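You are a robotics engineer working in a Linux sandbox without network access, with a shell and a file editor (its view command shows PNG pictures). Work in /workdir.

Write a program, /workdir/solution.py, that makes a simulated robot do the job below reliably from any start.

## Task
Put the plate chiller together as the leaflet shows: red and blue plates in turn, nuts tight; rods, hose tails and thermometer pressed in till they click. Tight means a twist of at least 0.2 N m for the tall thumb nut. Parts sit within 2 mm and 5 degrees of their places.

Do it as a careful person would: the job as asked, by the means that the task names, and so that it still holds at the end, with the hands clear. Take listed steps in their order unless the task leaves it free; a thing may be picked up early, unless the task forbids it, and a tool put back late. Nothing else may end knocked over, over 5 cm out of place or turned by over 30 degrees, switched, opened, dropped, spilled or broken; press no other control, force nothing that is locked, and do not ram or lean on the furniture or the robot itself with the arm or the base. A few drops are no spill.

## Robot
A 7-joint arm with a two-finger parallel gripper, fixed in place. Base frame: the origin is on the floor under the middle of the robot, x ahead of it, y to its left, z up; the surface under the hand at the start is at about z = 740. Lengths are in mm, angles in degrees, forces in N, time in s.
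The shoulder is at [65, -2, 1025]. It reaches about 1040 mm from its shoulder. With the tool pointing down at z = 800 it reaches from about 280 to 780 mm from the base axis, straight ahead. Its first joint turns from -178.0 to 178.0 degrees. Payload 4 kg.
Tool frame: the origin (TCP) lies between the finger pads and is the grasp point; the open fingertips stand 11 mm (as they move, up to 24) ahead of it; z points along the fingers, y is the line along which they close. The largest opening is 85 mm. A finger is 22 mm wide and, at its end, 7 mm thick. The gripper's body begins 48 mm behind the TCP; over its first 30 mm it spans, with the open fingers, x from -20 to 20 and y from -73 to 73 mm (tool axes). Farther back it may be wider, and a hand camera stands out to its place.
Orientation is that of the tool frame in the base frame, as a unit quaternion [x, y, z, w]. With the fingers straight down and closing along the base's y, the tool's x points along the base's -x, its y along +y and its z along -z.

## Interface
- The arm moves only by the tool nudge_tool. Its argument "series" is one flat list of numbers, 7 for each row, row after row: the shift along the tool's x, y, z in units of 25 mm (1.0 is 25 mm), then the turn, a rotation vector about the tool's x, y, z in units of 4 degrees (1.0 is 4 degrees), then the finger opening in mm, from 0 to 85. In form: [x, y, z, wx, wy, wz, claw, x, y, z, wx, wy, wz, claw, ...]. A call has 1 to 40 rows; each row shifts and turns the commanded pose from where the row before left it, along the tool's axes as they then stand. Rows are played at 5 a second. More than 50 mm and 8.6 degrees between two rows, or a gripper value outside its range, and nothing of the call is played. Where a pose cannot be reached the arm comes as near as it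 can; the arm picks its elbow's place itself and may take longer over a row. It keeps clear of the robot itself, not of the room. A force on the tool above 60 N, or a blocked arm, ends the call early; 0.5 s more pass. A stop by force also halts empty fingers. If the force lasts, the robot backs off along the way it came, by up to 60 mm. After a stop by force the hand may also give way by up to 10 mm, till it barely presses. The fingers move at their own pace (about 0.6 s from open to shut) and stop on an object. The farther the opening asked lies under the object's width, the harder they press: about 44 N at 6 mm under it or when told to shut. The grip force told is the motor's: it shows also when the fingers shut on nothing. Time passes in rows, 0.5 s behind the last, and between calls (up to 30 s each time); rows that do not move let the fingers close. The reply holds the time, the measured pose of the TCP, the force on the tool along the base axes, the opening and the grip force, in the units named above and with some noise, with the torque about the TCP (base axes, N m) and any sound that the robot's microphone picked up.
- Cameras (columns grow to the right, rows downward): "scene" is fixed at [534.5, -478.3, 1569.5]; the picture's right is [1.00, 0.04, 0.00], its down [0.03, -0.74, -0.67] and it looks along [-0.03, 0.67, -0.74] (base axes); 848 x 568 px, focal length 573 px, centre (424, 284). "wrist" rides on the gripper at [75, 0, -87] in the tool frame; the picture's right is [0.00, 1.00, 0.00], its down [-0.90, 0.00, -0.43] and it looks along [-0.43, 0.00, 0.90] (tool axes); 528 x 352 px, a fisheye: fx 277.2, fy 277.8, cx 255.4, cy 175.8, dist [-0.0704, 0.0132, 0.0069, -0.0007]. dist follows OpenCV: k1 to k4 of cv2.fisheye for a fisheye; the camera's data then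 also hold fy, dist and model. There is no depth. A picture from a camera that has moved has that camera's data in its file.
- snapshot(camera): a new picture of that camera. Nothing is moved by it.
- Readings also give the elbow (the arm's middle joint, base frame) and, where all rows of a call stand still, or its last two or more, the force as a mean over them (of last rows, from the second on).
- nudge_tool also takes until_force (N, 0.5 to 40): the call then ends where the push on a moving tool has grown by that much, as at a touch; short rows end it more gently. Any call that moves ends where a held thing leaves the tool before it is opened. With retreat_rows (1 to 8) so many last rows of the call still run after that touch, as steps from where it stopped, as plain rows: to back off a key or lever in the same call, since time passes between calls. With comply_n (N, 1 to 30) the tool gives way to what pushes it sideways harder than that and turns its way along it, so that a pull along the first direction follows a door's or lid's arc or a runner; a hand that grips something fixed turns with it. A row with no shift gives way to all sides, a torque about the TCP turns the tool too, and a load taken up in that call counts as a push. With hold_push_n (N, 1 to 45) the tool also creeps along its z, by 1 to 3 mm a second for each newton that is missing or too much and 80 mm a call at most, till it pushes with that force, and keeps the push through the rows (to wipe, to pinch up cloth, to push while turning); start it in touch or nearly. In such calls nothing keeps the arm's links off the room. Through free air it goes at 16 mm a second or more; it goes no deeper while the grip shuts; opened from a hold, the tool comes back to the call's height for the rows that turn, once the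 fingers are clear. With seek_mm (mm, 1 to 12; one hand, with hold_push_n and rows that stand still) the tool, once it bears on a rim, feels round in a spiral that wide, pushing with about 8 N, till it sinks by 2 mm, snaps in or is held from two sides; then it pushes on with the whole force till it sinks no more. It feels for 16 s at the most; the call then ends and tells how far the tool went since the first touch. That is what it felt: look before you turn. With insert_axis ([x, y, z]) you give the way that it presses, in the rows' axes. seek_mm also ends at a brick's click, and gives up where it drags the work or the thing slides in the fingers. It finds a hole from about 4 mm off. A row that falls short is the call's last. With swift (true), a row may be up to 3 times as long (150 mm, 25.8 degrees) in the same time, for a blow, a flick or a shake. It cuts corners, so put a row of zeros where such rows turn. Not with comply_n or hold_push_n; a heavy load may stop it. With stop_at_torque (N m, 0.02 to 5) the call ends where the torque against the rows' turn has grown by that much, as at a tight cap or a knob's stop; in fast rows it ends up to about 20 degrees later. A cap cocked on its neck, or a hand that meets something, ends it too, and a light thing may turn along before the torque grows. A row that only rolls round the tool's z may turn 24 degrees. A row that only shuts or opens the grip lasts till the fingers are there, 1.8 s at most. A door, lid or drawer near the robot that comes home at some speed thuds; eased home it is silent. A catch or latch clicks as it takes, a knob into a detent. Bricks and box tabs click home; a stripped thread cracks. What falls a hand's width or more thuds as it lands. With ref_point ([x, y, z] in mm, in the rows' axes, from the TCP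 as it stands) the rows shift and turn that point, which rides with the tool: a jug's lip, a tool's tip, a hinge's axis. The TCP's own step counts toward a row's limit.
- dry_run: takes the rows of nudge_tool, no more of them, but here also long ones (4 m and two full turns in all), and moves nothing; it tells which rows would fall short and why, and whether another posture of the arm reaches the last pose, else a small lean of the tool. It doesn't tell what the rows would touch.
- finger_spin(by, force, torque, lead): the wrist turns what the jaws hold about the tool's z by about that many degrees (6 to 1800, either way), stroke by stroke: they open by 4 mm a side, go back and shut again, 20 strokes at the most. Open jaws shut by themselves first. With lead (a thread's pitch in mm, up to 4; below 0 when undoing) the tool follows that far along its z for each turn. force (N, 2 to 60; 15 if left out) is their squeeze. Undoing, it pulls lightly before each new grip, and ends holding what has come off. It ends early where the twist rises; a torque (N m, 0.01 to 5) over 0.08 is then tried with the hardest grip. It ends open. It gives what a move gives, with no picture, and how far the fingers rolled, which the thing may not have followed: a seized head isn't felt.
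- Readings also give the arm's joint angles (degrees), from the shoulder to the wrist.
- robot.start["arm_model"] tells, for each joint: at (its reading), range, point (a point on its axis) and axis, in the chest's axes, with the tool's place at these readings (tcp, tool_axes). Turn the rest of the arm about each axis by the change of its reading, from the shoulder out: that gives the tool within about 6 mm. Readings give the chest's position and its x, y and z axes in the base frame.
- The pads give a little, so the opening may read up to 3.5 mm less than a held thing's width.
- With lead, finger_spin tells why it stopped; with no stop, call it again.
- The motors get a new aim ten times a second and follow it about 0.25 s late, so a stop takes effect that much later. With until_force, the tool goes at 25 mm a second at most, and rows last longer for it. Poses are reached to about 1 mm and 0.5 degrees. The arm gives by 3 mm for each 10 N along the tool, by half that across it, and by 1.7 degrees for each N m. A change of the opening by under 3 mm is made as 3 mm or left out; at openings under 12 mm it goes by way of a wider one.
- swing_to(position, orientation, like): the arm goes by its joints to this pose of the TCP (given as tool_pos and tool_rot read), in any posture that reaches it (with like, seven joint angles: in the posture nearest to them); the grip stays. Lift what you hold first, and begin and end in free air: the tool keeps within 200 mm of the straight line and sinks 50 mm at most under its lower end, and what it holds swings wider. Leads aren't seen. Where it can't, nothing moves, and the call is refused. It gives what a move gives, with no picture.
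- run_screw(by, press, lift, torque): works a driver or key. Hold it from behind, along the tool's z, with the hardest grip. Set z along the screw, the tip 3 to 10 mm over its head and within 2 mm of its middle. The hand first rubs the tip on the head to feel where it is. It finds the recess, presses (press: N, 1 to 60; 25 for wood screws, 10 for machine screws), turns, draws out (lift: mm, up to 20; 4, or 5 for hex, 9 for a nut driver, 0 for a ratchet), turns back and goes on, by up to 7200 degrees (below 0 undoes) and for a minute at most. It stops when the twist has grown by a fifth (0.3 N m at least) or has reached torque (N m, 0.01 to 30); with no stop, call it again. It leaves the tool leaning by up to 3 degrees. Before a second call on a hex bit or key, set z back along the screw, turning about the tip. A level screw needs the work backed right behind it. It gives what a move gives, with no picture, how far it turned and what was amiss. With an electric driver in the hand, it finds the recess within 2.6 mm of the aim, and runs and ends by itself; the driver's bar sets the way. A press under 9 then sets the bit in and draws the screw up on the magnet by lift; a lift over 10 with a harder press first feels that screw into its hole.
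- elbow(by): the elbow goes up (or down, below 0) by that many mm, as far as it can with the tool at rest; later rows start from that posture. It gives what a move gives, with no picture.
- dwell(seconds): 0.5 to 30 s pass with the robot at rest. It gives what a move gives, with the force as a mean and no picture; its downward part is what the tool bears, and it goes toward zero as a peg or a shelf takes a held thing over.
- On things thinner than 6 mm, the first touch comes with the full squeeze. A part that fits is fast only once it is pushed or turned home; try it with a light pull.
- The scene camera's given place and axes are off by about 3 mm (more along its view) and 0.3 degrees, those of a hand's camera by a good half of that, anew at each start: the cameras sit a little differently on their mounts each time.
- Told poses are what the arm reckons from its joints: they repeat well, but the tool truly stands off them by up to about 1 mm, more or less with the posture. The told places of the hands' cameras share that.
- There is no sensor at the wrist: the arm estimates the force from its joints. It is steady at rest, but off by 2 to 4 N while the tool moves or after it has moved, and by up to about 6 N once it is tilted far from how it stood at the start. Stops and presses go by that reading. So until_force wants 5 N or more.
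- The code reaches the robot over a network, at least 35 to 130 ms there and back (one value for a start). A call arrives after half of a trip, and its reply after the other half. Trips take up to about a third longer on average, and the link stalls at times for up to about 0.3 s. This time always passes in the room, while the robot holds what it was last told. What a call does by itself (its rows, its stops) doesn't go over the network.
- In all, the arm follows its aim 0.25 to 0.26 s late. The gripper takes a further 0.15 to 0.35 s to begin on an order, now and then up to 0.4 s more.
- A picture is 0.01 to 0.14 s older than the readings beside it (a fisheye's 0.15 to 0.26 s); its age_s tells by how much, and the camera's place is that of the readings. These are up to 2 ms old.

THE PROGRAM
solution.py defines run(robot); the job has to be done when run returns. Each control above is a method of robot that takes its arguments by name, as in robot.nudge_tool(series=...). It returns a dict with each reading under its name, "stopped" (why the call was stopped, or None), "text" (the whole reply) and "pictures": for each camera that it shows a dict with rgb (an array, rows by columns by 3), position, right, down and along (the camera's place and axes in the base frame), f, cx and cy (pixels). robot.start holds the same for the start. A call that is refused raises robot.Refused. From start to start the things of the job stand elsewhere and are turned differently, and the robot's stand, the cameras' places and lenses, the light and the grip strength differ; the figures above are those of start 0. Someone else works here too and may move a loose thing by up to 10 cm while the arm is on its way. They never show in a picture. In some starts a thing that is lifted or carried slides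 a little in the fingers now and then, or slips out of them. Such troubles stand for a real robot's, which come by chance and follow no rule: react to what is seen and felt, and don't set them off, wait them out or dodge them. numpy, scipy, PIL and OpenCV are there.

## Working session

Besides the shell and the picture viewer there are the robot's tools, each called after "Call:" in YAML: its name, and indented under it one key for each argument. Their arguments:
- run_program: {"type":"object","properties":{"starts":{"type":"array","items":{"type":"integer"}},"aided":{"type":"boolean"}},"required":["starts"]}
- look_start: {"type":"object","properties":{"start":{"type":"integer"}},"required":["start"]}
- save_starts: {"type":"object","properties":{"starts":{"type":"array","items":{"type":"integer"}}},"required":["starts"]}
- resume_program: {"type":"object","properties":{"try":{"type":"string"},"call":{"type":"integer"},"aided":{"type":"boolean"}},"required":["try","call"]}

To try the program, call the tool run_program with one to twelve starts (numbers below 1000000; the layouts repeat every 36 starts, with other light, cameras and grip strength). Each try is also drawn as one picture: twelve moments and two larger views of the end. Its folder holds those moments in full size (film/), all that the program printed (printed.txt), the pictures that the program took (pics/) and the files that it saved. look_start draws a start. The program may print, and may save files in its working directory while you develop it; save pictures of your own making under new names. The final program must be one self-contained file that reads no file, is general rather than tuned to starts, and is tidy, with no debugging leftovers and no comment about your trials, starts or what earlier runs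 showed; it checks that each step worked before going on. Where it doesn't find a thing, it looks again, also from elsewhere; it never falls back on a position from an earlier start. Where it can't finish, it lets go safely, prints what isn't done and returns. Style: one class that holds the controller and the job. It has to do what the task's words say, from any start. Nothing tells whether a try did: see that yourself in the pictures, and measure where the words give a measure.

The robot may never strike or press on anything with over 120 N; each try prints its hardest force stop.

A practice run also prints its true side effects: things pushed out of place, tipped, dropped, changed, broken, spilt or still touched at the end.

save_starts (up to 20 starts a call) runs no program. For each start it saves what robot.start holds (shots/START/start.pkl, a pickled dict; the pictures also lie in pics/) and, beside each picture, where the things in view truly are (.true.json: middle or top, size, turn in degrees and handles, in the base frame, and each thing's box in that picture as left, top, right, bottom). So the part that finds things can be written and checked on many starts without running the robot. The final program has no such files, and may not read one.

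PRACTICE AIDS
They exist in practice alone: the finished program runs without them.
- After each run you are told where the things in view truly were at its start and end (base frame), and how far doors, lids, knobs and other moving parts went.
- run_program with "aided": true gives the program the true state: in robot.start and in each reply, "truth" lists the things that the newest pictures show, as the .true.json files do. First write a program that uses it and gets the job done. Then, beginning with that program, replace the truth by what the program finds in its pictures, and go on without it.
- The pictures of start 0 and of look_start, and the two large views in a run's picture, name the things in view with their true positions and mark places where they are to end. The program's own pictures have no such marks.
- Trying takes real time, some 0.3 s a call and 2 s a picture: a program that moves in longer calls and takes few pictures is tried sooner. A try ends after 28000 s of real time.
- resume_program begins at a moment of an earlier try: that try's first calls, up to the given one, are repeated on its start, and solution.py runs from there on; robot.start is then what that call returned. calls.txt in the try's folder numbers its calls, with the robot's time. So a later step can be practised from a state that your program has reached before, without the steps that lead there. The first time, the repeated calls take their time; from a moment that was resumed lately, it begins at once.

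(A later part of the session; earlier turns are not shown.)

```bash
cd /workdir; ls; ls dev dev/src; wc -l dev/src/*.py; cat dev/mk.sh; cat dev/build.sh; cat dev/devwrap.py; cp -r dev/src dev/src_020
```

```text
dev
geo.py
mont.py
pics
rect.py
runs
shots
solution.py
start0
v
dev:
__pycache__
ba.py
base.py
build.sh
cam.py
cases.py
chiller.py
core.py
ctl.py
devwrap.py
ed.py
found.pk
layouts.pk
mk.sh
off.py
plans.py
src
src_015
src_016
src_017
src_018
src_019
stock.py
t1.py
t_survey.py
vw.py

dev/src:
10_head.py
20_init.py
30_see.py
40_look.py
50_grip.py
60_job.py
   393 dev/src/10_head.py
   245 dev/src/20_init.py
   309 dev/src/30_see.py
   316 dev/src/40_look.py
   415 dev/src/50_grip.py
   301 dev/src/60_job.py
  1979 total
#!/bin/sh
# mk.sh Dev|Drop : solution.py = program + logging in one file
cd /workdir/dev; sh build.sh
( cat chiller.py; grep -v '^from chiller' devwrap.py; printf 'def run(robot):\n    j=%s(robot);guard(j,j.run)\n' $1 ) > /workdir/solution.py
#!/bin/sh
cat /workdir/dev/src/*.py > /workdir/dev/chiller.py
"""development wrapper: logs calls and keeps pictures"""
import sys,pickle,time,traceback
from copy import deepcopy
from chiller import *
np.set_printoptions(precision=1,suppress=True,linewidth=250)
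def pose(p): return '%s %s y%.1f t%.1f m%.2f'%(name_of(p.kind,p.colour),p.pos,heading(p.axes[:,0]),angle_between(p.axes[:,2],UP),p.match)
class Dev(ChillerAssembly):
    def __init__(s,robot):
        s.L=open('log.txt','w',buffering=1);s.S=open('shots.pk','wb');s.n=0;s.depth=0;s.t0=time.process_time();s.w0=time.time();s.pending=None
        pickle.dump({k:v for k,v in robot.start.items()},s.S)
        super().__init__(robot)
    def log(s,*a): print('%6.1f'%s.reply['clock'],' '*s.depth,*a,file=s.L)
    def state(s): return deepcopy({k:v for k,v in s.__dict__.items() if k in('parts','base','block','cover','held','held_at','held_axes','first_hold','seat','mount','table_outline','table_axis','table_colour','table_sector','aim','aim_axes','claw','pos','axes','opening','joints')})
    def read(s,r):
        super().read(r)
        x=[l[:110] for l in r.get('text','').split('\n') if l.startswith(('heard','stopped','the tool went')) or 'short' in l]
        x=[l.split(';')[0].replace('the force on the tool changed by as much as was asked','touch') for l in x]
        if x: s.log('   >',s.pos,'F',r['ft_force'],'g',s.opening,x)
    tw=''
    def fit(s,part,*a,**k):
        s.lastfit=part;return super().fit(part,*a,**k)
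    def roll(s,a,**k):
        r=super().roll(a,**k);s.tw+=' %s%.2f'%('' if a==24 else '(%.0f)'%a,s.reply['moment'][2])+('/%.1f'%s.opening if a==24 else '');return r
    def jaws(s,o):
        super().jaws(o)
        if o==34 and s.tw: s.log('twist',s.tw,'| %.2f'%s.reply['moment'][2],s.pos,'j',np.round(s.joints[[2,6]]));s.tw=''
    def develop(s,pic,pos,axes,opening):
        v=super().develop(pic,pos,axes,opening);v.n=s.n
        ok,buf=cv2.imencode('.png',pic['rgb'])
        pickle.dump(dict(pic,rgb=buf,n=s.n,state=s.state(),clock=s.reply['clock']),s.S);s.S.flush();s.n+=1
        return v
def wrapm(name,after=None,before=None):
    f=getattr(ChillerAssembly,name,None)
    if f is None: return
    def g(s,*a,**k):
        if before: s.log(name,before(s,*a,**k))
        s.depth+=1
        try: r=f(s,*a,**k)
        except RuntimeError as e:
            if not getattr(e,'logged',0): s.log('!!',name,e,s.pos,s.joints);e.logged=1
            raise
        except Exception as e:
            if not getattr(e,'logged',0): s.log('!! BUG',traceback.format_exc());print('BUG',name,repr(e));e.logged=1
            raise
        finally: s.depth-=1
        if after: s.log(name+':',after(s,r,*a,**k))
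        return r
    setattr(Dev,name,g)
wrapm('survey',lambda s,r:'mount %s cpu %.0f\n'%(s.mount.round(2).tolist(),time.process_time()-s.t0)+'\n'.join('      '+pose(p) for p in s.parts))
wrapm('install',lambda s,r,*a:'done cpu %.0f wall %.0f'%(time.process_time()-s.t0,time.time()-s.w0),lambda s,k,c,*a:(k,c))
wrapm('travel',lambda s,r,p,*a,**k:'%s e%s j%s'%(s.pos,s.pos-p,np.round(s.joints[[2,4,6]])))
wrapm('swing',lambda s,r,*a,**k:'%s'%s.joints)
wrapm('feel',lambda s,r,p,*a,**k:'short %.1f at %s e%s %s'%(r,s.pos,s.pos-p,a))
wrapm('press',lambda s,r,f,*a,**k:'%s %s F%s clicked %s'%(f,s.pos,s.reply['ft_force'],s.clicked))
wrapm('confirm',lambda s,r,p,v,*a:'#%d %s %s'%(v.n,r,pose(p)))
wrapm('search',lambda s,r,p:'#%d %s'%(s.n-1,pose(p)),lambda s,p:pose(p))
wrapm('take',lambda s,r,p,g:'open %.1f F%.0f at %s'%(s.opening,s.reply['gripper_force'],s.held_at),lambda s,p,g:'%s lean %.0f open %.0f cost %.1f'%(pose(p),angle_between(g.axes[:,2],-UP),g.opening,g.cost))
wrapm('sight_hold',lambda s,r,v:'#%d at %s m%.2f tilt %.1f'%(v.n,s.held_at,s.held.match,angle_between(s.held_axes[:,2],-UP)))
wrapm('check_seat',lambda s,r,p:'%s d%s %s'%(r,s.lastfit.pos-p.pos,pose(s.lastfit)))
wrapm('sight_cover',lambda s,r:'%s | %s'%(pose(s.base),pose(s.cover)))
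wrapm('feel_hold',lambda s,r,p:'at %s'%s.held_at)
wrapm('press_home',lambda s,r,p:'clicked %s'%s.clicked)
wrapm('plan_turn',lambda s,r,p,*a,**k:'None '+pose(p) if r is None else 'to %s lean %.0f width %.0f cpu %.0f'%(r[1],angle_between(r[2][:,2],-UP),r[0].width,time.process_time()-s.t0))
wrapm('slide',lambda s,r,p,*a:pose(p),lambda s,p,w,l:'%s by %.0f'%(pose(p),l))
wrapm('tighten',lambda s,r,n,*a:'%s %.0f %s j%s'%(r,n.screwed,n.pos,np.round(s.joints[[2,6]])))
wrapm('find_chiller',lambda s,r,*a:pose(r))
wrapm('line_up',lambda s,r,h,p,e:'miss %s'%(point_of(h,*p)-s.held.pos))
wrapm('turn_over',lambda s,r:'%s'%s.pos);wrapm('put_aside',lambda s,r:'%s'%s.pos)
for n in ('set_down','move','fetch','push_in','stack_plate','lay_cover','set_nut','sight_chiller','look_at','send','run_down','let_go','fit_nuts','fit_tails'): wrapm(n)
def guard(j,f):
    try: f()
    except Exception: traceback.print_exc(file=j.L);traceback.print_exc(limit=-2,file=sys.stdout)
    j.log('END cpu %.0f'%(time.process_time()-j.t0));pickle.dump(dict(n=-1,state=j.state()),j.S);j.S.close();j.L.close()
wrapm('find_anywhere',lambda s,r,p,v,*w:'%s views %s cpu %.0f'%(' | '.join(pose(x)+' s%.2f'%x.score for x in r[:2]),[x.n for x in v],time.process_time()-s.t0))
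class Drop(Dev):
    """lets parts fall on purpose, to practise finding them again"""
    P={'rod':.2,'plate':.04,'cover':.2,'nut':.35,'tail':.12,'thermometer':.35}
    armed=False;rng=None;dropped=()
    def travel(s,*a,**k):
        if s.rng is None: s.rng=np.random.default_rng(int(s.robot.start['pictures']['scene']['rgb'].sum())+s.SEED)
        s.armed=s.held is not None and not any(s.held is p for p in s.dropped) and s.rng.random()<s.P[s.held.kind]
        try: return super().travel(*a,**k)
        finally: s.armed=False
    SEED=0
    def send(s,rows,**o):
        if s.armed and len(rows)>5:
            s.armed=False;s.dropped+=(s.held,)
            n=min(len(rows),36);k=int(n*s.rng.uniform(.7 if s.rng.random()<.5 else .1,1))
            s.log('DROP',pose(s.held),'row',k,'of',len(rows))
            rows=[list(r) for r in rows[:k+4]]+[[0]*7]*2
            for r in rows[max(k-2,0):]: r[6]=min(85,s.opening+16)
            s.read(s.robot.nudge_tool(series=[float(v) for r in rows for v in r]))
            lost,s.held=s.held,None;lost.seen=False
            s.jaws(0);s.aim,s.aim_axes=s.pos,s.axes
            raise RuntimeError(f'the {name_of(lost.kind, lost.colour)} was let fall')
        return super().send(rows,**o)
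    def attempt(s,step,tries=3): return super().attempt(step,min(tries,7))
    def tighten(s,nut): return True
    def run_down(s,nut): pass
    def install(s,kind,colour,put):
        try: return super().install(kind,colour,put)
        except RuntimeError as e:
            s.log('!! GIVEN UP',kind,e);print('GIVEN UP',kind,e)
            s.let_go()
            bad=[p for p in s.parts if p.kind==kind and not p.fixed and colour in (None,p.colour)]
            bad.sort(key=lambda p:not any(p is q for q in s.dropped))
            s.parts=[p for p in s.parts if p is not bad[0]]
            if kind in('tail','cover','plate'): raise
```

```bash
cd /workdir; cat dev/src/10_head.py dev/src/20_init.py
```

```text
"""Puts the plate chiller together: rods, gasket plates, pressure plate, nuts, hose tails, thermometer."""
from copy import copy
from functools import lru_cache
from itertools import islice, product
from types import SimpleNamespace

import cv2
import numpy as np
from scipy.ndimage import gaussian_filter, map_coordinates
from scipy.spatial.distance import cdist
from scipy.spatial.transform import Rotation

TABLE = 740.0
UP = np.array([0.0, 0.0, 1.0])
UPPER_ARM, FOREARM, WRIST_TO_TCP = 420.8, 314.4, 309.5
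SHORTEST_SPAN, LONGEST_SPAN = 250.0, 726.0
CARRY_HEIGHT = 838.0
CAMERA_AT = np.array([75.0, 0.0, -88.0])
MAST = (-55, 165)

# The kit, in each part's own frame: mm, z up from its lower end. "cover" is the pressure plate,
# "back" a gasket plate that lies upside down, "foot" the sheet on which the leaflet stands.
PLATES, PLATE_WIDTH = ('plate', 'back'), 56
ROD_HOLES = [(-84, 0), (84, 0)]
STUDS = [(-44, -42), (44, 42), (-44, 42), (44, -42)]
SOCKETS = {'red': [(-64, -14.5), (64, 14.5)], 'blue': [(-64, 14.5), (64, -14.5)]}
WIDE_HOLES = [(x, -29.5) for x in (-66, -22, 22, 66)]
BLOCK_HOLES = {'rod': [(-66, 28.5, 14), (66, 28.5, 14)], 'thermometer': [(x, y, 8) for x, y in [(0, 28.5)] + WIDE_HOLES]}
RACK_PITCH, RACK_TOP = 86.0, TABLE + 14
KIT = [('cover', None, 1), ('base', None, 1), ('block', None, 1), ('plate', 'red', 4), ('plate', 'blue', 4), ('rod', None, 2),
       ('tail', 'red', 2), ('tail', 'blue', 2), ('thermometer', None, 1), ('nut', None, 4)]
PLATE_PITCH, THREAD_PITCH = 4.2, 1.25
# How deep the parts that click go into their holes.
ENTRY = {'rod': 11.5, 'tail': 12, 'thermometer': 17.5}
# Degrees of one stroke on a nut and till a nut meets the pressure plate; the twist that counts as tight.
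STROKE, FREE_RUN, TIGHT = 216, 1400, 0.3
GASKET = [(-44, 26.2), (72, 26.2), (75.5, 23), (75.5, 7), (72, 3.8), (59, 2.5), (56.5, -1), (49, -23), (44, -26.2)]

# Boxes: x, y, half length, half width, bottom, top.
BOXES = {
    'base': [(0, 0, 100, 56, 0, 15)],
    'block': [(0, 0, 82, 48, 0, 26.3)],
    'plate': [(0, 0, 91, 28, 0, 2.3), (0, 0, 76.5, 27.5, 2.3, 4.2)],
    'back': [(0, 0, 91, 28, 0, 4.2)],
    'cover': [(0, 0, 97, 28, 0, 10), (-44, 0, 13, 55, 0, 10), (44, 0, 13, 55, 0, 10)],
    'rack': [(x, 0, 6, 165, 0, 14) for x in (-50, 50)] + [(0, y, 44, 6, 0, 10) for y in (-86, 86)],
    'leaflet': [(0, 1.5, 213, 1.5, 0, 302)],
    'foot': [(0, 98, 213, 100, 0, 1)],
}
# Round pieces: x, y, bottom, top, radius.
ROUNDS = {
    'base': [(x, y, 15, 83, 4) for x, y in STUDS],
    'cover': [(x, y, 10, 25, 10.5) for x, y in SOCKETS['red'] + SOCKETS['blue']] + [(0, 0, 10, 28, 7)],
    'rod': [(0, 0, 0, 11.5, 3), (0, 0, 11.5, 66, 4), (0, 0, 66, 71, 3.1), (0, 0, 71, 75, 2)],
    'nut': [(0, 0, 0, 17, 7), (0, 0, 17, 27, 12.7)],
    'tail': [(0, 0, 0, 12.5, 5.4), (0, 0, 12.5, 27.8, 8.9), (0, 0, 27.8, 50.8, 6.1)],
    'thermometer': [(0, 0, 0, 19.7, 2.25), (0, 0, 19.7, 29.8, 22.1)],
}
# Holes and painted circles: x, y, z, radius, the shade that is stronger inside.
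CIRCLES = {
    'base': [(x, y, 15, 3.2, 'dark') for x, y in ROD_HOLES],
    'block': [(x, y, 26.3, 6.5, 'dark') for x, y in WIDE_HOLES],
    'back': [(x, y, 4.2, 6.5, 'any') for x, y in SOCKETS['red'] + SOCKETS['blue']],
    'cover': ([(x, y, 24, 6.6, 'dark') for x, y in SOCKETS['red'] + SOCKETS['blue']] + [(0, 0, 28, 7, 'any')]
              + [(x, y, 10, 4.9, 'any') for x, y in STUDS + ROD_HOLES]),
    'nut': [(0, 0, 27, 4.2, 'dark'), (0, 0, 0, 4.2, 'dark')],
    'tail': [(0, 0, 50.8, 4, 'dark'), (0, 0, 0, 3.5, 'dark')],
    'thermometer': [(0, 0, 29.8, 19.9, 'light')],
}
# How a part can lie: the tilt of its z, and the place along z that shows best from above.
RESTS = {
    'base': [(0, 15)], 'block': [(0, 25)], 'cover': [(0, 8)], 'plate': [(0, 3)], 'back': [(0, 4)], 'rod': [(90, 37)],
    'nut': [(0, 27), (72, 18), (90, 18), (180, 17)], 'tail': [(90, 25), (0, 25), (180, 25)],
    'thermometer': [(42.6, 28), (180, 20)],
}
# Least score of the shape seen from above, and least share of its lines, for a part to count as seen.
LEAST_SCORE = {'base': 0.4, 'block': 0.4, 'cover': 0.45, 'plate': 0.2, 'back': 0.4, 'rod': 0.2, 'nut': 0.3, 'tail': 0.5,
               'thermometer': 0.3}
LEAST_MATCH = {'base': 0.35, 'block': 0.35, 'cover': 0.35, 'plate': 0.33, 'back': 0.35, 'rod': 0.31, 'nut': 0.33,
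               'tail': 0.33, 'thermometer': 0.33}
# Gripped along its z: the width there, the deepest and the shallowest place for the fingertips, the most slant.
END_GRIPS = {'rod': (8, 39, 51, 0), 'plate': (56, -11.5, 2.5, 0), 'cover': (14, 11.5, 17.5, 16), 'nut': (25.5, 3, 21, 16),
             'tail': (13, 29, 37, 0), 'thermometer': (44, 10, 22, 16)}
# Gripped from aside: the width and the place along z, the best first.
SIDE_GRIPS = {'rod': [(8, 34), (8, 50), (8, 16)], 'nut': [(25.5, 22), (14, 5)], 'tail': [(18, 21), (13, 42), (12.4, 0)],
              'thermometer': [(44, 23.5)]}
# Tilts at which a part may be set down to be gripped anew, the most helpful first.
SET_DOWN_TILTS = {'rod': (90,), 'nut': (0, 85), 'tail': (0, 90), 'thermometer': (42.6, 70)}
# How far a held part may be from where it is thought: along and about x, y and z.
HOLD_DOUBT = {'rod': (1, 1, 2, 2, 2, 0), 'plate': (1, 1, 3, 1.5, 1.5, 0.5), 'cover': (1, 1, 3, 1, 1, 1.5),
              'nut': (0.3, 0.3, 2, 0, 0, 0), 'tail': (0.3, 0.3, 2, 0, 0, 0), 'thermometer': (2, 2, 3, 1, 1, 0)}
NAMES = {'rod': 'guide rod', 'plate': 'gasket plate', 'back': 'gasket plate', 'cover': 'pressure plate',
         'nut': 'thumb nut', 'tail': 'hose tail'}
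SHADES = {'base': 'grey', 'block': 'wood', 'cover': 'grey', 'back': 'grey', 'rod': 'wood', 'nut': 'grey', 'thermometer': 'grey'}
# The shade that gives a lost part away, where it is not the part's colour; the things that show the same shade, and those
# on which a finer test tells the two apart.
TINTS = {'rod': 'wood', 'back': 'grey', 'cover': 'red', 'nut': 'grey', 'thermometer': 'grey'}
ALIKE = {'red': ('leaflet', 'cover'), 'blue': ('leaflet', 'cover'), 'wood': ('leaflet', 'rod'),
         'grey': ('leaflet', 'foot', 'cover', 'base', 'plate', 'rod', 'nut', 'thermometer')}
SIMILAR = {'red': ('cover',), 'blue': ('cover',), 'grey': ('cover',), 'wood': ('block', 'rack')}
BLIND, PLAIN, SIMILAR_GROUND = 0, 1, 2


def turn(vector):
    """Rotation matrix of a rotation vector in degrees."""
    return cv2.Rodrigues(np.radians(np.asarray(vector, float)))[0]


def turn_vector(matrix):
    """Rotation vector, in degrees, of a rotation matrix."""
    return np.degrees(Rotation.from_matrix(matrix).as_rotvec())


def turn_between(a, b):
    """The shortest rotation vector from one direction to another."""
    return unit(np.cross(a, b)) * angle_between(a, b)


def lean_of(axes):
    """Rotation vector by which a tool with these axes leans away from pointing straight down."""
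    return turn_between(-UP, axes[:, 2])


def yawed(angle):
    return turn([0, 0, angle])


def heading(vector):
    return np.degrees(np.arctan2(vector[1], vector[0]))


def wrap(angle, period=360.0):
    return (angle + period / 2) % period - period / 2


def unit(vector):
    return vector / (np.linalg.norm(vector, axis=-1, keepdims=True) + 1e-9)


def angle_between(a, b):
    return np.degrees(np.arccos(np.clip(unit(a) @ unit(b), -1, 1)))


def level_distance(a, b):
    return np.hypot(a[0] - b[0], a[1] - b[1])


def facing(yaw, tilt=0.0):
    """Tool axes: fingers down, camera side towards yaw, fingers leaning that way by tilt."""
    return yawed(yaw) @ np.diag([1.0, -1.0, -1.0]) @ turn([0, tilt, 0])


def fingertip(opening):
    """How far the fingertips stand ahead of the TCP."""
    return np.sqrt(57.15 ** 2 - (opening / 2 - 5.5) ** 2) - 32.85


def thing(kind, pos, axes, colour=None):
    return SimpleNamespace(kind=kind, pos=np.array(pos, float), axes=axes, colour=colour, fixed=False, seen=True,
                           stays=False, match=0.0, score=0.0, misses=0, searches=0, screwed=0.0, set_downs=[])


def point_of(part, *local):
    return part.pos + part.axes @ np.array(local, float)


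def slant_in(tool, part):
    """The angle, about the line along which the fingers close, from the fingers to the part's z."""
    x, _, z = part.axes[:, 2] @ tool
    return np.degrees(np.arctan2(x, z))


def name_of(kind, colour=None):
    return ' '.join(filter(None, [colour, NAMES.get(kind, kind)]))


def box_points(low, high, spacing):
    """Points on the faces of a box."""
    grid = np.array(list(product(*(np.linspace(a, b, 2 + int(abs(b - a) / spacing)) for a, b in zip(low, high)))))
    return grid[((grid == grid.min(0)) | (grid == grid.max(0))).any(1)]


def plane(window, height, cell):
    x, y = np.meshgrid(np.arange(window[0], window[2], cell), np.arange(window[1], window[3], cell))
    return np.stack([x, y, np.full_like(x, height)], -1)


def around(place, half):
    return np.r_[place[:2] - half, place[:2] + half]


def circle_points(x, y, z, radius, count):
    angle = np.linspace(0, 2 * np.pi, count, endpoint=False)
    return np.stack([x + radius * np.cos(angle), y + radius * np.sin(angle), np.full(count, float(z))], 1)


@lru_cache(None)
def pieces(kind):
    """Surface points of each convex piece of a part."""
    boxes = [box_points((x - a, y - b, low), (x + a, y + b, high), 12) for x, y, a, b, low, high in BOXES.get(kind, [])]
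    return boxes + [np.concatenate([circle_points(x, y, z, r, 16) for z in np.linspace(low, high, 4)])
                    for x, y, low, high, r in ROUNDS.get(kind, [])]


def surface(part):
    return np.concatenate(pieces(part.kind)) @ part.axes.T + part.pos


def middle(kind):
    points = np.concatenate(pieces(kind))
    return (points.min(0) + points.max(0)) / 2


def centre(part):
    return point_of(part, *middle(part.kind))


def spaced(finds, order):
    """The finds in that order, without those at the place of an earlier one."""
    result = []
    for find in sorted(finds, key=order):
        if all(level_distance(centre(find), centre(other)) > (50 if find.kind in BOXES else 18) for other in result):
            result.append(find)
    return result


def is_certain(find):
    return find.score > 0.33 or find.score > 0.18 and find.match > 0.45


def resting(kind, place, axes, support, colour=None, anchor=None):
    """A part with its middle (or the anchor on its z) over the place and its lowest point on the support's height."""
    part = thing(kind, np.r_[place[:2], 0] - axes @ (middle(kind) if anchor is None else anchor * UP), axes, colour)
    part.pos[2] += support - surface(part)[:, 2].min()
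    return part


def at_rest(part):
    """The pose that a part takes when it is let go just over the table."""
    tilt = angle_between(part.axes[:, 2], UP)
    change = min((rest - tilt for rest, _ in RESTS[part.kind]), key=abs)
    return resting(part.kind, centre(part), turn(change * unit(np.cross(UP, part.axes[:, 2]))) @ part.axes, TABLE, part.colour)


def gap(points, part):
    """Distance of each point from the part, below zero inside it."""
    x, y, z = np.moveaxis((points - part.pos) @ part.axes, -1, 0)
    result = np.full(x.shape, np.inf)
    for cx, cy, a, b, low, high in BOXES.get(part.kind, []):
        result = np.minimum(result, np.maximum.reduce([abs(x - cx) - a, abs(y - cy) - b, low - z, z - high]))
    for cx, cy, low, high, r in ROUNDS.get(part.kind, []):
        result = np.minimum(result, np.maximum.reduce([np.hypot(x - cx, y - cy) - r, low - z, z - high]))
    return result


@lru_cache(None)
def hand_pieces(opening):
    """Surface points of fingers, links, body, camera and wrist in the tool frame."""
    side, tip = opening / 2, fingertip(opening)
    links = [(11, 3.6, (side + 3.6, tip - 3.6), (side + 3.6, tip - 34)),
             (13.5, 6.5, (side + 9, tip - 40), (side + 25.5, tip - 51)),
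             (19.5, 6, (side + 7.5, tip - 44.5), (13.2, -77.5)),
             (12, 6, (side + 25.5, tip - 51), (60, -65 - 0.28 * opening))]
    result = []
    for (width, radius, start, end), sign in product(links, (-1, 1)):
        span = np.subtract(end, start)
        bar = box_points((-width, -radius, -radius), (width, np.linalg.norm(span) + radius, radius), 7)
        result.append((bar @ turn([heading(span), 0, 0]).T + [0, *start]) * [1, sign, 1])
    body = [((-30, -38, -80), (30, 38, -63)), ((-38, -40, -150), (38, 40, -80)), ((-56, -20, -122), (-38, 20, -80)),
            ((-45, -45, -320), (70, 45, -150))]
    camera = box_points((-30, -17, -32), (15, 17, 0), 15) @ turn([0, -25.5, 0]).T + CAMERA_AT
    return result + [box_points(low, high, 18) for low, high in body] + [camera]


def hand_points(pos, axes, opening):
    return np.concatenate(hand_pieces(round(opening))) @ axes.T + pos


def camera_pose(view, mount):
    """The camera's place and axes: as told, put right by how it really sits on its mount."""
    return view.eye + view.lens @ mount[:3], view.lens @ turn(mount[3:])


def project(view, mount, points):
    """Pixel (column, row) of each point in a picture of the wrist's fisheye."""
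    eye, axes = camera_pose(view, mount)
    x, y, z = np.moveaxis((points - eye) @ axes, -1, 0)
    radius = np.hypot(x, y) + 1e-9
    angle = np.arctan2(radius, z)
    bent = angle * np.polyval([*view.dist[::-1], 1], np.minimum(angle, 1.2) ** 2) / radius
    return np.stack([view.cx + view.fx * bent * x, view.cy + view.fy * bent * y], -1)


def sample(image, pixels, outside=0.0):
    return map_coordinates(image, [pixels[..., 1], pixels[..., 0]], order=1, cval=outside)


def shades(rgb, table):
    """How much each pixel looks like each material, judged against the table's colour."""
    tone = np.log(cv2.GaussianBlur(rgb.astype(np.float32), (0, 0), 0.7) + 8)
    u, v = tone[..., 0] - tone[..., 1] - table[0], tone[..., 2] - tone[..., 1] - table[1]
    solid = np.clip((np.hypot(u, v) - 0.03) / 0.11, 0, 1)
    maps = {'red': (u + 1.2 * np.minimum(v - 0.1, 0) - 0.22) / 0.4, 'blue': (v - u - 0.1) / 0.4,
            'wood': np.minimum(-0.02 - v, u - 0.1) / 0.1, 'brass': np.minimum(-0.2 - v, 0.3 - abs(u - 0.35)) / 0.15,
            'table': 1 - solid, 'grey': np.minimum(solid, 2 - np.hypot(u - 0.14, v - 0.13) / 0.09)}
    maps = {name: np.clip(value, 0, 1).astype(np.float32) for name, value in maps.items()}
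    light = np.exp(tone.mean(-1) - table[2])
    maps.update(light=light, dark=-light, redness=np.float32(u + np.minimum(v, 0)), blueness=np.float32(v - u),
                u=np.float32(u), v=np.float32(v))
    return maps


def outline(part, eye):
    """The part's lines that face the eye, in its own frame: points, directions, shade and whether it is a cord."""
    eye = (eye - part.pos) @ part.axes
    lines = []

    def straight(a, b, shade='any', cord=False):
        a, b = np.array(a, float), np.array(b, float)
        count = int(np.clip(np.linalg.norm(b - a) / 3, 2, 24))
        lines.append((a + np.outer((np.arange(count) + 0.5) / count, b - a), np.tile(unit(b - a), (count, 1)), shade, cord))

    def ring(x, y, z, radius, shade='any', cord=False):
        points = circle_points(x, y, z, radius, int(np.clip(2.5 * radius, 16, 40)))
< truncated lines 325-366 >
...== 'plate':
        inside = np.concatenate([line[0] for line in outline(part, UP)])[::2]
    elif kind == 'cover':
        inside = np.concatenate([circle_points(x, y, z, 9, 16) for x, y in SOCKETS['red'] for z in (18, 24)])
    else:
        inside = cloud[gap(cloud, part) < 0]
    away = cdist(cloud, inside).min(1) if kind in BOXES else gap(cloud, part) + 3
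    beside = cloud[(away > 6) & (away < 11)]
    return [points - middle(kind) for points in (inside[:90], beside[:90], body[::1 + len(body) // 90])]


def stencil(part, cell):
    """Weights, seen from above, that score a shade inside the part's footprint against the rim around it."""
    half = int((np.abs(surface(part)[:, :2]).max() + 14) / cell)

    def drawn(points):
        return np.int32(np.round(16 * ((points @ part.axes.T + part.pos)[:, :2] / cell + half)))

    inside = np.zeros((2 * half + 1,) * 2, np.uint8)
    if part.kind == 'plate':
        for points, *_ in outline(part, part.pos + UP):
            cv2.polylines(inside, [drawn(points)], False, 1, max(1, round(4 / cell)), shift=4)
    else:
        for points in pieces(part.kind)[part.kind == 'thermometer':]:
            cv2.fillConvexPoly(inside, cv2.convexHull(drawn(points)), 1, shift=4)
    away = cv2.distanceTransform(1 - inside, cv2.DIST_L2, 3) * cell
    rim = (away > 2.5) & (away < 10)
    return np.float32(inside / inside.sum() - rim / rim.sum())


class ChillerAssembly:
    """The controller and the job. A step that goes amiss raises RuntimeError and is then tried again."""

    def __init__(self, robot):
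        self.robot = robot
        points = robot.start['arm_model']['point']
        self.shoulder = np.array(robot.start['chest position']) + [*points[0][:2], points[1][2]]
        self.mount = np.zeros(6)
        self.table_colour = self.table_outline = self.table_axis = self.table_sector = None
        self.parts = []
        self.base = self.block = self.cover = self.seat = None
        self.held = self.held_at = self.held_axes = self.first_hold = None
        self.clicked = False
        self.failed_grips, self.idle_twists = [], []
        self.read(robot.start)
        self.aim, self.aim_axes, self.claw = self.pos, self.axes, 85.0

    # ---- Moving

    def read(self, reply):
        self.reply = reply
        self.pos = np.array(reply['tool_pos'], float)
        self.axes = Rotation.from_quat(reply['tool_rot']).as_matrix()
        self.joints = np.array(reply['joint angles'], float)
        self.opening = reply['opening']
        self.stopped = reply.get('stopped')
        self.clicked |= any(line.startswith('heard') and ('snap' in line or 'click' in line)
                            for line in reply.get('text', '').splitlines())
        if self.held is not None:
            self.held.pos, self.held.axes = self.pos + self.axes @ self.held_at, self.axes @ self.held_axes

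    def hold(self, part):
        """Notes how the part sits in the hand."""
        self.held, self.held_at, self.held_axes = part, (part.pos - self.pos) @ self.axes, self.axes.T @ part.axes

    def send(self, rows, **options):
        """Plays the rows; tells whether they ran to their end."""
        before = self.opening
        for first in range(0, len(rows), 40):
            self.read(self.robot.nudge_tool(series=[float(v) for row in rows[first:first + 40] for v in row], **options))
            if self.held is not None and ('left the tool' in (self.stopped or '') or self.opening < before - 4):
                lost, self.held = self.held, None
                lost.seen = False
                self.aim, self.aim_axes = self.pos, self.axes
                raise RuntimeError(f'the {name_of(lost.kind, lost.colour)} slipped out of the fingers')
            if self.stopped:
                return False
        return True

    def glide(self, poses, step=40.0, **options):
        """Goes through the poses in straight lines; tells whether it got to the last one unstopped."""
        rows, pos, axes = [], self.aim, self.aim_axes
        for next_pos, next_axes in poses:
            shift, twist = next_pos - pos, turn_vector(axes.T @ next_axes)
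            count = int(max(1, np.ceil(np.linalg.norm(shift) / step), np.ceil(np.linalg.norm(twist) / 8)))
            rows += [[*(shift @ axes @ turn(twist * i / count)) / count / 25, *twist / count / 4, self.claw]
                     for i in range(count)]
            pos, axes = next_pos, next_axes
        if self.send(rows, **options):
            self.aim, self.aim_axes = pos, axes
            if np.linalg.norm(self.pos - pos) < 4 and np.linalg.norm(turn_vector(self.axes.T @ axes)) < 1.5:
                return True
        elif len(poses) == 1 and 'line' in self.reply['text']:
            way = unit(pos - self.aim)
            self.aim = self.aim + way * ((self.pos - self.aim) @ way)
            return False
        self.aim, self.aim_axes = self.pos, self.axes
        return False

    def move(self, pos, axes=None, step=30.0):
        """Goes straight to a pose in free air; after a push it takes more than one go."""
        pose = np.array(pos, float), self.aim_axes if axes is None else axes
        for _ in range(4):
            if self.glide([pose], step):
                return
            if self.stopped:
                break
        raise RuntimeError('the hand did not get where it was sent')

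    def feel(self, pos, force=7.0, step=5.0, axes=None):
        """Goes straight towards a place, but no farther than a touch; tells how far it stayed from it."""
        way = unit(pos - self.aim)
        self.glide([(pos, self.aim_axes if axes is None else axes)], step, until_force=force)
        return (pos - self.pos) @ way

    def press(self, force, rows=8, **options):
        self.send([[0] * 6 + [self.claw]] * rows, hold_push_n=force, **options)
        self.aim, self.aim_axes = self.pos, self.axes

    def roll(self, angle, **options):
        """Turns the tool about its z, clockwise seen from behind; tells whether it got all the way."""
        count = int(np.ceil(abs(angle) / 24))
        ran = self.send([[0, 0, 0, 0, 0, angle / count / 4, self.claw]] * count, **options)
        self.aim_axes = self.aim_axes @ turn([0, 0, angle])
        if options or np.linalg.norm(turn_vector(self.axes.T @ self.aim_axes)) > 4:
            self.aim, self.aim_axes = self.pos, self.axes
        return ran

    def jaws(self, opening):
        self.held, self.claw = None, float(np.clip(opening, 0, 85))
        self.send([[0] * 6 + [self.claw]] * 2)

    def posture(self, pos, axes):
        """Joint angles that reach the pose with the elbow up and some room to spare, or None."""
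        wrist = pos - WRIST_TO_TCP * axes[:, 2] - self.shoulder
        span = np.linalg.norm(wrist)
        if not SHORTEST_SPAN <= span <= LONGEST_SPAN:
            return None
        bend = np.degrees(np.arccos((span ** 2 - UPPER_ARM ** 2 - FOREARM ** 2) / (2 * UPPER_ARM * FOREARM)))
        lean = angle_between(wrist, UP) - np.degrees(np.arccos((span ** 2 + UPPER_ARM ** 2 - FOREARM ** 2)
                                                               / (2 * UPPER_ARM * span)))
        hand = (yawed(heading(wrist)) @ turn([0, lean + bend, 0])).T @ axes
        joints = np.array([heading(wrist), lean, 0, bend, -heading(hand[:, 2]), angle_between(hand[:, 2], UP),
                           heading(hand[2])])
        if abs(joints[4]) > 90 and joints[5] < 35:
            joints[4:] = wrap(joints[4] + 180), -joints[5], wrap(joints[6] + 180)
        return joints if abs(joints[4]) < 140 and joints[5] < 112 and abs(joints[6]) < 155 else None

    def workable(self, pos, axes):
        """The posture for a pose to work in, or None: off the robot's mast and the table's ends, where walls may stand."""
        spots = pos[:2] + np.array([[0, 0, -WRIST_TO_TCP - 65], CAMERA_AT, [0, 0, 0]]) @ axes[:2].T
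        along, table = spots @ self.table_axis, self.table_outline @ self.table_axis
        inside = np.minimum(along - table.min(), table.max() - along) > [45, 35, 20]
        return self.posture(pos, axes) if inside.all() and level_distance(spots[0], MAST) > 150 else None

    def within_reach(self, pos, axes):
        """The nearest place on the same level that the arm's length allows."""
        wrist = pos - WRIST_TO_TCP * axes[:, 2] - self.shoulder
        out = np.hypot(*wrist[:2])
        nearest, farthest = (np.sqrt(max(span ** 2 - wrist[2] ** 2, 0)) for span in (SHORTEST_SPAN + 1, LONGEST_SPAN - 1))
        return pos + unit(wrist * [1, 1, 0]) * (np.clip(out, nearest, farthest) - out)

    def eased(self, pos, axes):
        """The pose, drawn into reach and set more upright as far as the wrist needs."""
        for share in np.linspace(0, 1, 11):
            tool = turn(-share * lean_of(axes)) @ axes
            if self.posture(self.within_reach(pos, tool), tool) is not None:
                return self.within_reach(pos, tool), tool
        return self.within_reach(pos, axes), axes

    def rise(self, height=CARRY_HEIGHT + 25):
        self.move(*self.eased(np.r_[self.aim[:2], max(self.aim[2], height)], self.aim_axes), step=20)

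    def room(self, pos, axes, opening, load=None, ignore=()):
        """The least gap from the hand, and a load given in the tool frame, to the things; below 0 at the table."""
        points = hand_points(pos, axes, opening)
        if points[:, 2].min() < TABLE + 1.2:
            return -1.0
        if load is not None:
            points = np.r_[points, load @ axes.T + pos]
        least = 100.0
        low = points[points[:, 2] < TABLE + 140]
        for part in self.parts:
            if part is self.held or any(part is other for other in ignore):
                continue
            if part.kind == 'leaflet':
                least = min(least, gap(points, part).min() - 8)
            elif len(low) and level_distance(part.pos, pos) < (450 if part.kind in BOXES else 280):
                least = min(least, gap(low, part).min())
        return least

    def load(self):
        return None if self.held is None else (surface(self.held) - self.pos) @ self.axes

    def route(self, start, end, height, pull):
        """Poses on an arc round the arm's column at that height, drawn in by pull in the middle."""
        def described(pos, axes):
            wrist = pos - WRIST_TO_TCP * axes[:, 2] - self.shoulder
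            own = yawed(-heading(wrist)) @ axes
            return np.array([heading(wrist), np.hypot(*wrist[:2]), pos[2], *lean_of(own),
                             heading(turn(-lean_of(own)) @ own[:, 0])])

        first, last = (described(*self.eased(np.r_[pos[:2], max(pos[2], height)], axes)) for pos, axes in (start, end))
        change = last - first
        count = int(max(2, np.linalg.norm(end[0] - start[0]) / 30, pull / 10, abs(change[0]) / 4, abs(change[6]) / 10,
                        np.linalg.norm(change[3:6]) / 7))
        poses = []
        for share in np.linspace(0, 1, count + 1):
            azimuth, out, z, *lean, twist = first + share * change
            axes = yawed(azimuth) @ turn(lean) @ facing(twist)
            pos = self.shoulder + yawed(azimuth) @ [out - pull * np.sin(np.pi * share), 0, 0] + WRIST_TO_TCP * axes[:, 2]
            poses.append(self.eased(np.r_[pos[:2], z], axes))
        return poses

    def travel(self, pos, axes, claw=None, floor=CARRY_HEIGHT):
        """Up, round the column and down to a pose, with hand and load over the floor's height and clear of things."""
        if self.joints[1] < -30 or abs(self.joints[2]) > 25 or abs(self.joints[4]) > 110:
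            raised = self.eased(np.r_[self.aim[:2], max(self.aim[2], TABLE + 160)], self.aim_axes)
            self.glide([raised], 20)
            self.swing(*raised)
        start, load = (self.aim, self.aim_axes), self.load()
        wide = self.opening if claw is None else max(self.opening, claw)
        body = np.concatenate(hand_pieces(round(wide)) + ([] if load is None else [load]))
        lowest = floor - min((body @ tool.T)[:, 2].min() for tool in (self.aim_axes, axes))
        for rise, pull in sorted(product(range(0, 300, 20), (0, 60, 120)), key=sum):
            poses = self.route(start, (pos, axes), lowest + rise, pull)
            ends = min(self.room(*poses[0], wide, load), self.room(*poses[-1], wide, load))
            if all(self.room(*pose, wide, load) >= min(14, max(ends - 2, 4)) for pose in poses):
                break
        else:
            raise RuntimeError('there is no free way for the hand')
        if np.linalg.norm(poses[0][0] - self.aim) > 1 and claw is not None and claw != self.claw:
            self.move(*poses.pop(0))
        self.claw = self.claw if claw is None else float(np.clip(claw, 0, 85))
        poses += [(pos, axes)] * (1 + (np.linalg.norm(poses[-1][0] - pos) > 1))
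        if not self.glide(poses):
            if self.stopped:
                raise RuntimeError('the hand met something on its way')
            above = self.eased(np.r_[pos[:2], max(pos[2], lowest + rise + 60)], axes)
            self.glide([self.eased(np.r_[self.aim[:2], max(self.aim[2], above[0][2])], self.aim_axes)])
            self.swing(*above)
            self.move(pos, axes)

    def tool_at(self, joints):
        upper = yawed(joints[0]) @ turn([0, joints[1], 0])
        fore = upper @ yawed(-joints[2]) @ turn([0, joints[3], 0])
        axes = fore @ yawed(-joints[4]) @ turn([0, joints[5], 0]) @ yawed(180 - joints[6])
        return self.shoulder + UPPER_ARM * upper[:, 2] + FOREARM * fore[:, 2] + WRIST_TO_TCP * axes[:, 2], axes

    def swing_once(self, pos, axes, joints):
        """Goes to a pose by the joints, into the posture nearest to these; tells whether the robot took the order."""
        try:
            self.read(self.robot.swing_to(position=pos.tolist(), like=joints.tolist(),
                                          orientation=Rotation.from_matrix(axes).as_quat().tolist()))
        except self.robot.Refused:
            return False
        self.aim, self.aim_axes = (self.pos, self.axes) if self.stopped else (pos, axes)
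        return True

    def swing(self, pos, axes):
        """Goes to a pose with the elbow up: in one swing, or else in short ones with the upper arm raised on the way."""
        joints = self.posture(pos, axes)
        if joints is None or self.swing_once(pos, axes, joints):
            return
        shares = np.linspace(0, 1, 5 + int(abs(joints - self.joints).max() / 40))[1:-1]
        for lift in range(10, 90, 10):
            steps = [self.joints + share * (joints - self.joints) - lift * np.eye(7)[1] for share in shares]
            if all(self.room(*self.tool_at(step), 85, self.load()) > 50 and self.tool_at(step)[0][2] > TABLE + 200
                   for step in steps):
                for step in steps:
                    self.swing_once(*self.tool_at(step), step)
                self.swing_once(pos, axes, joints)
                return
```

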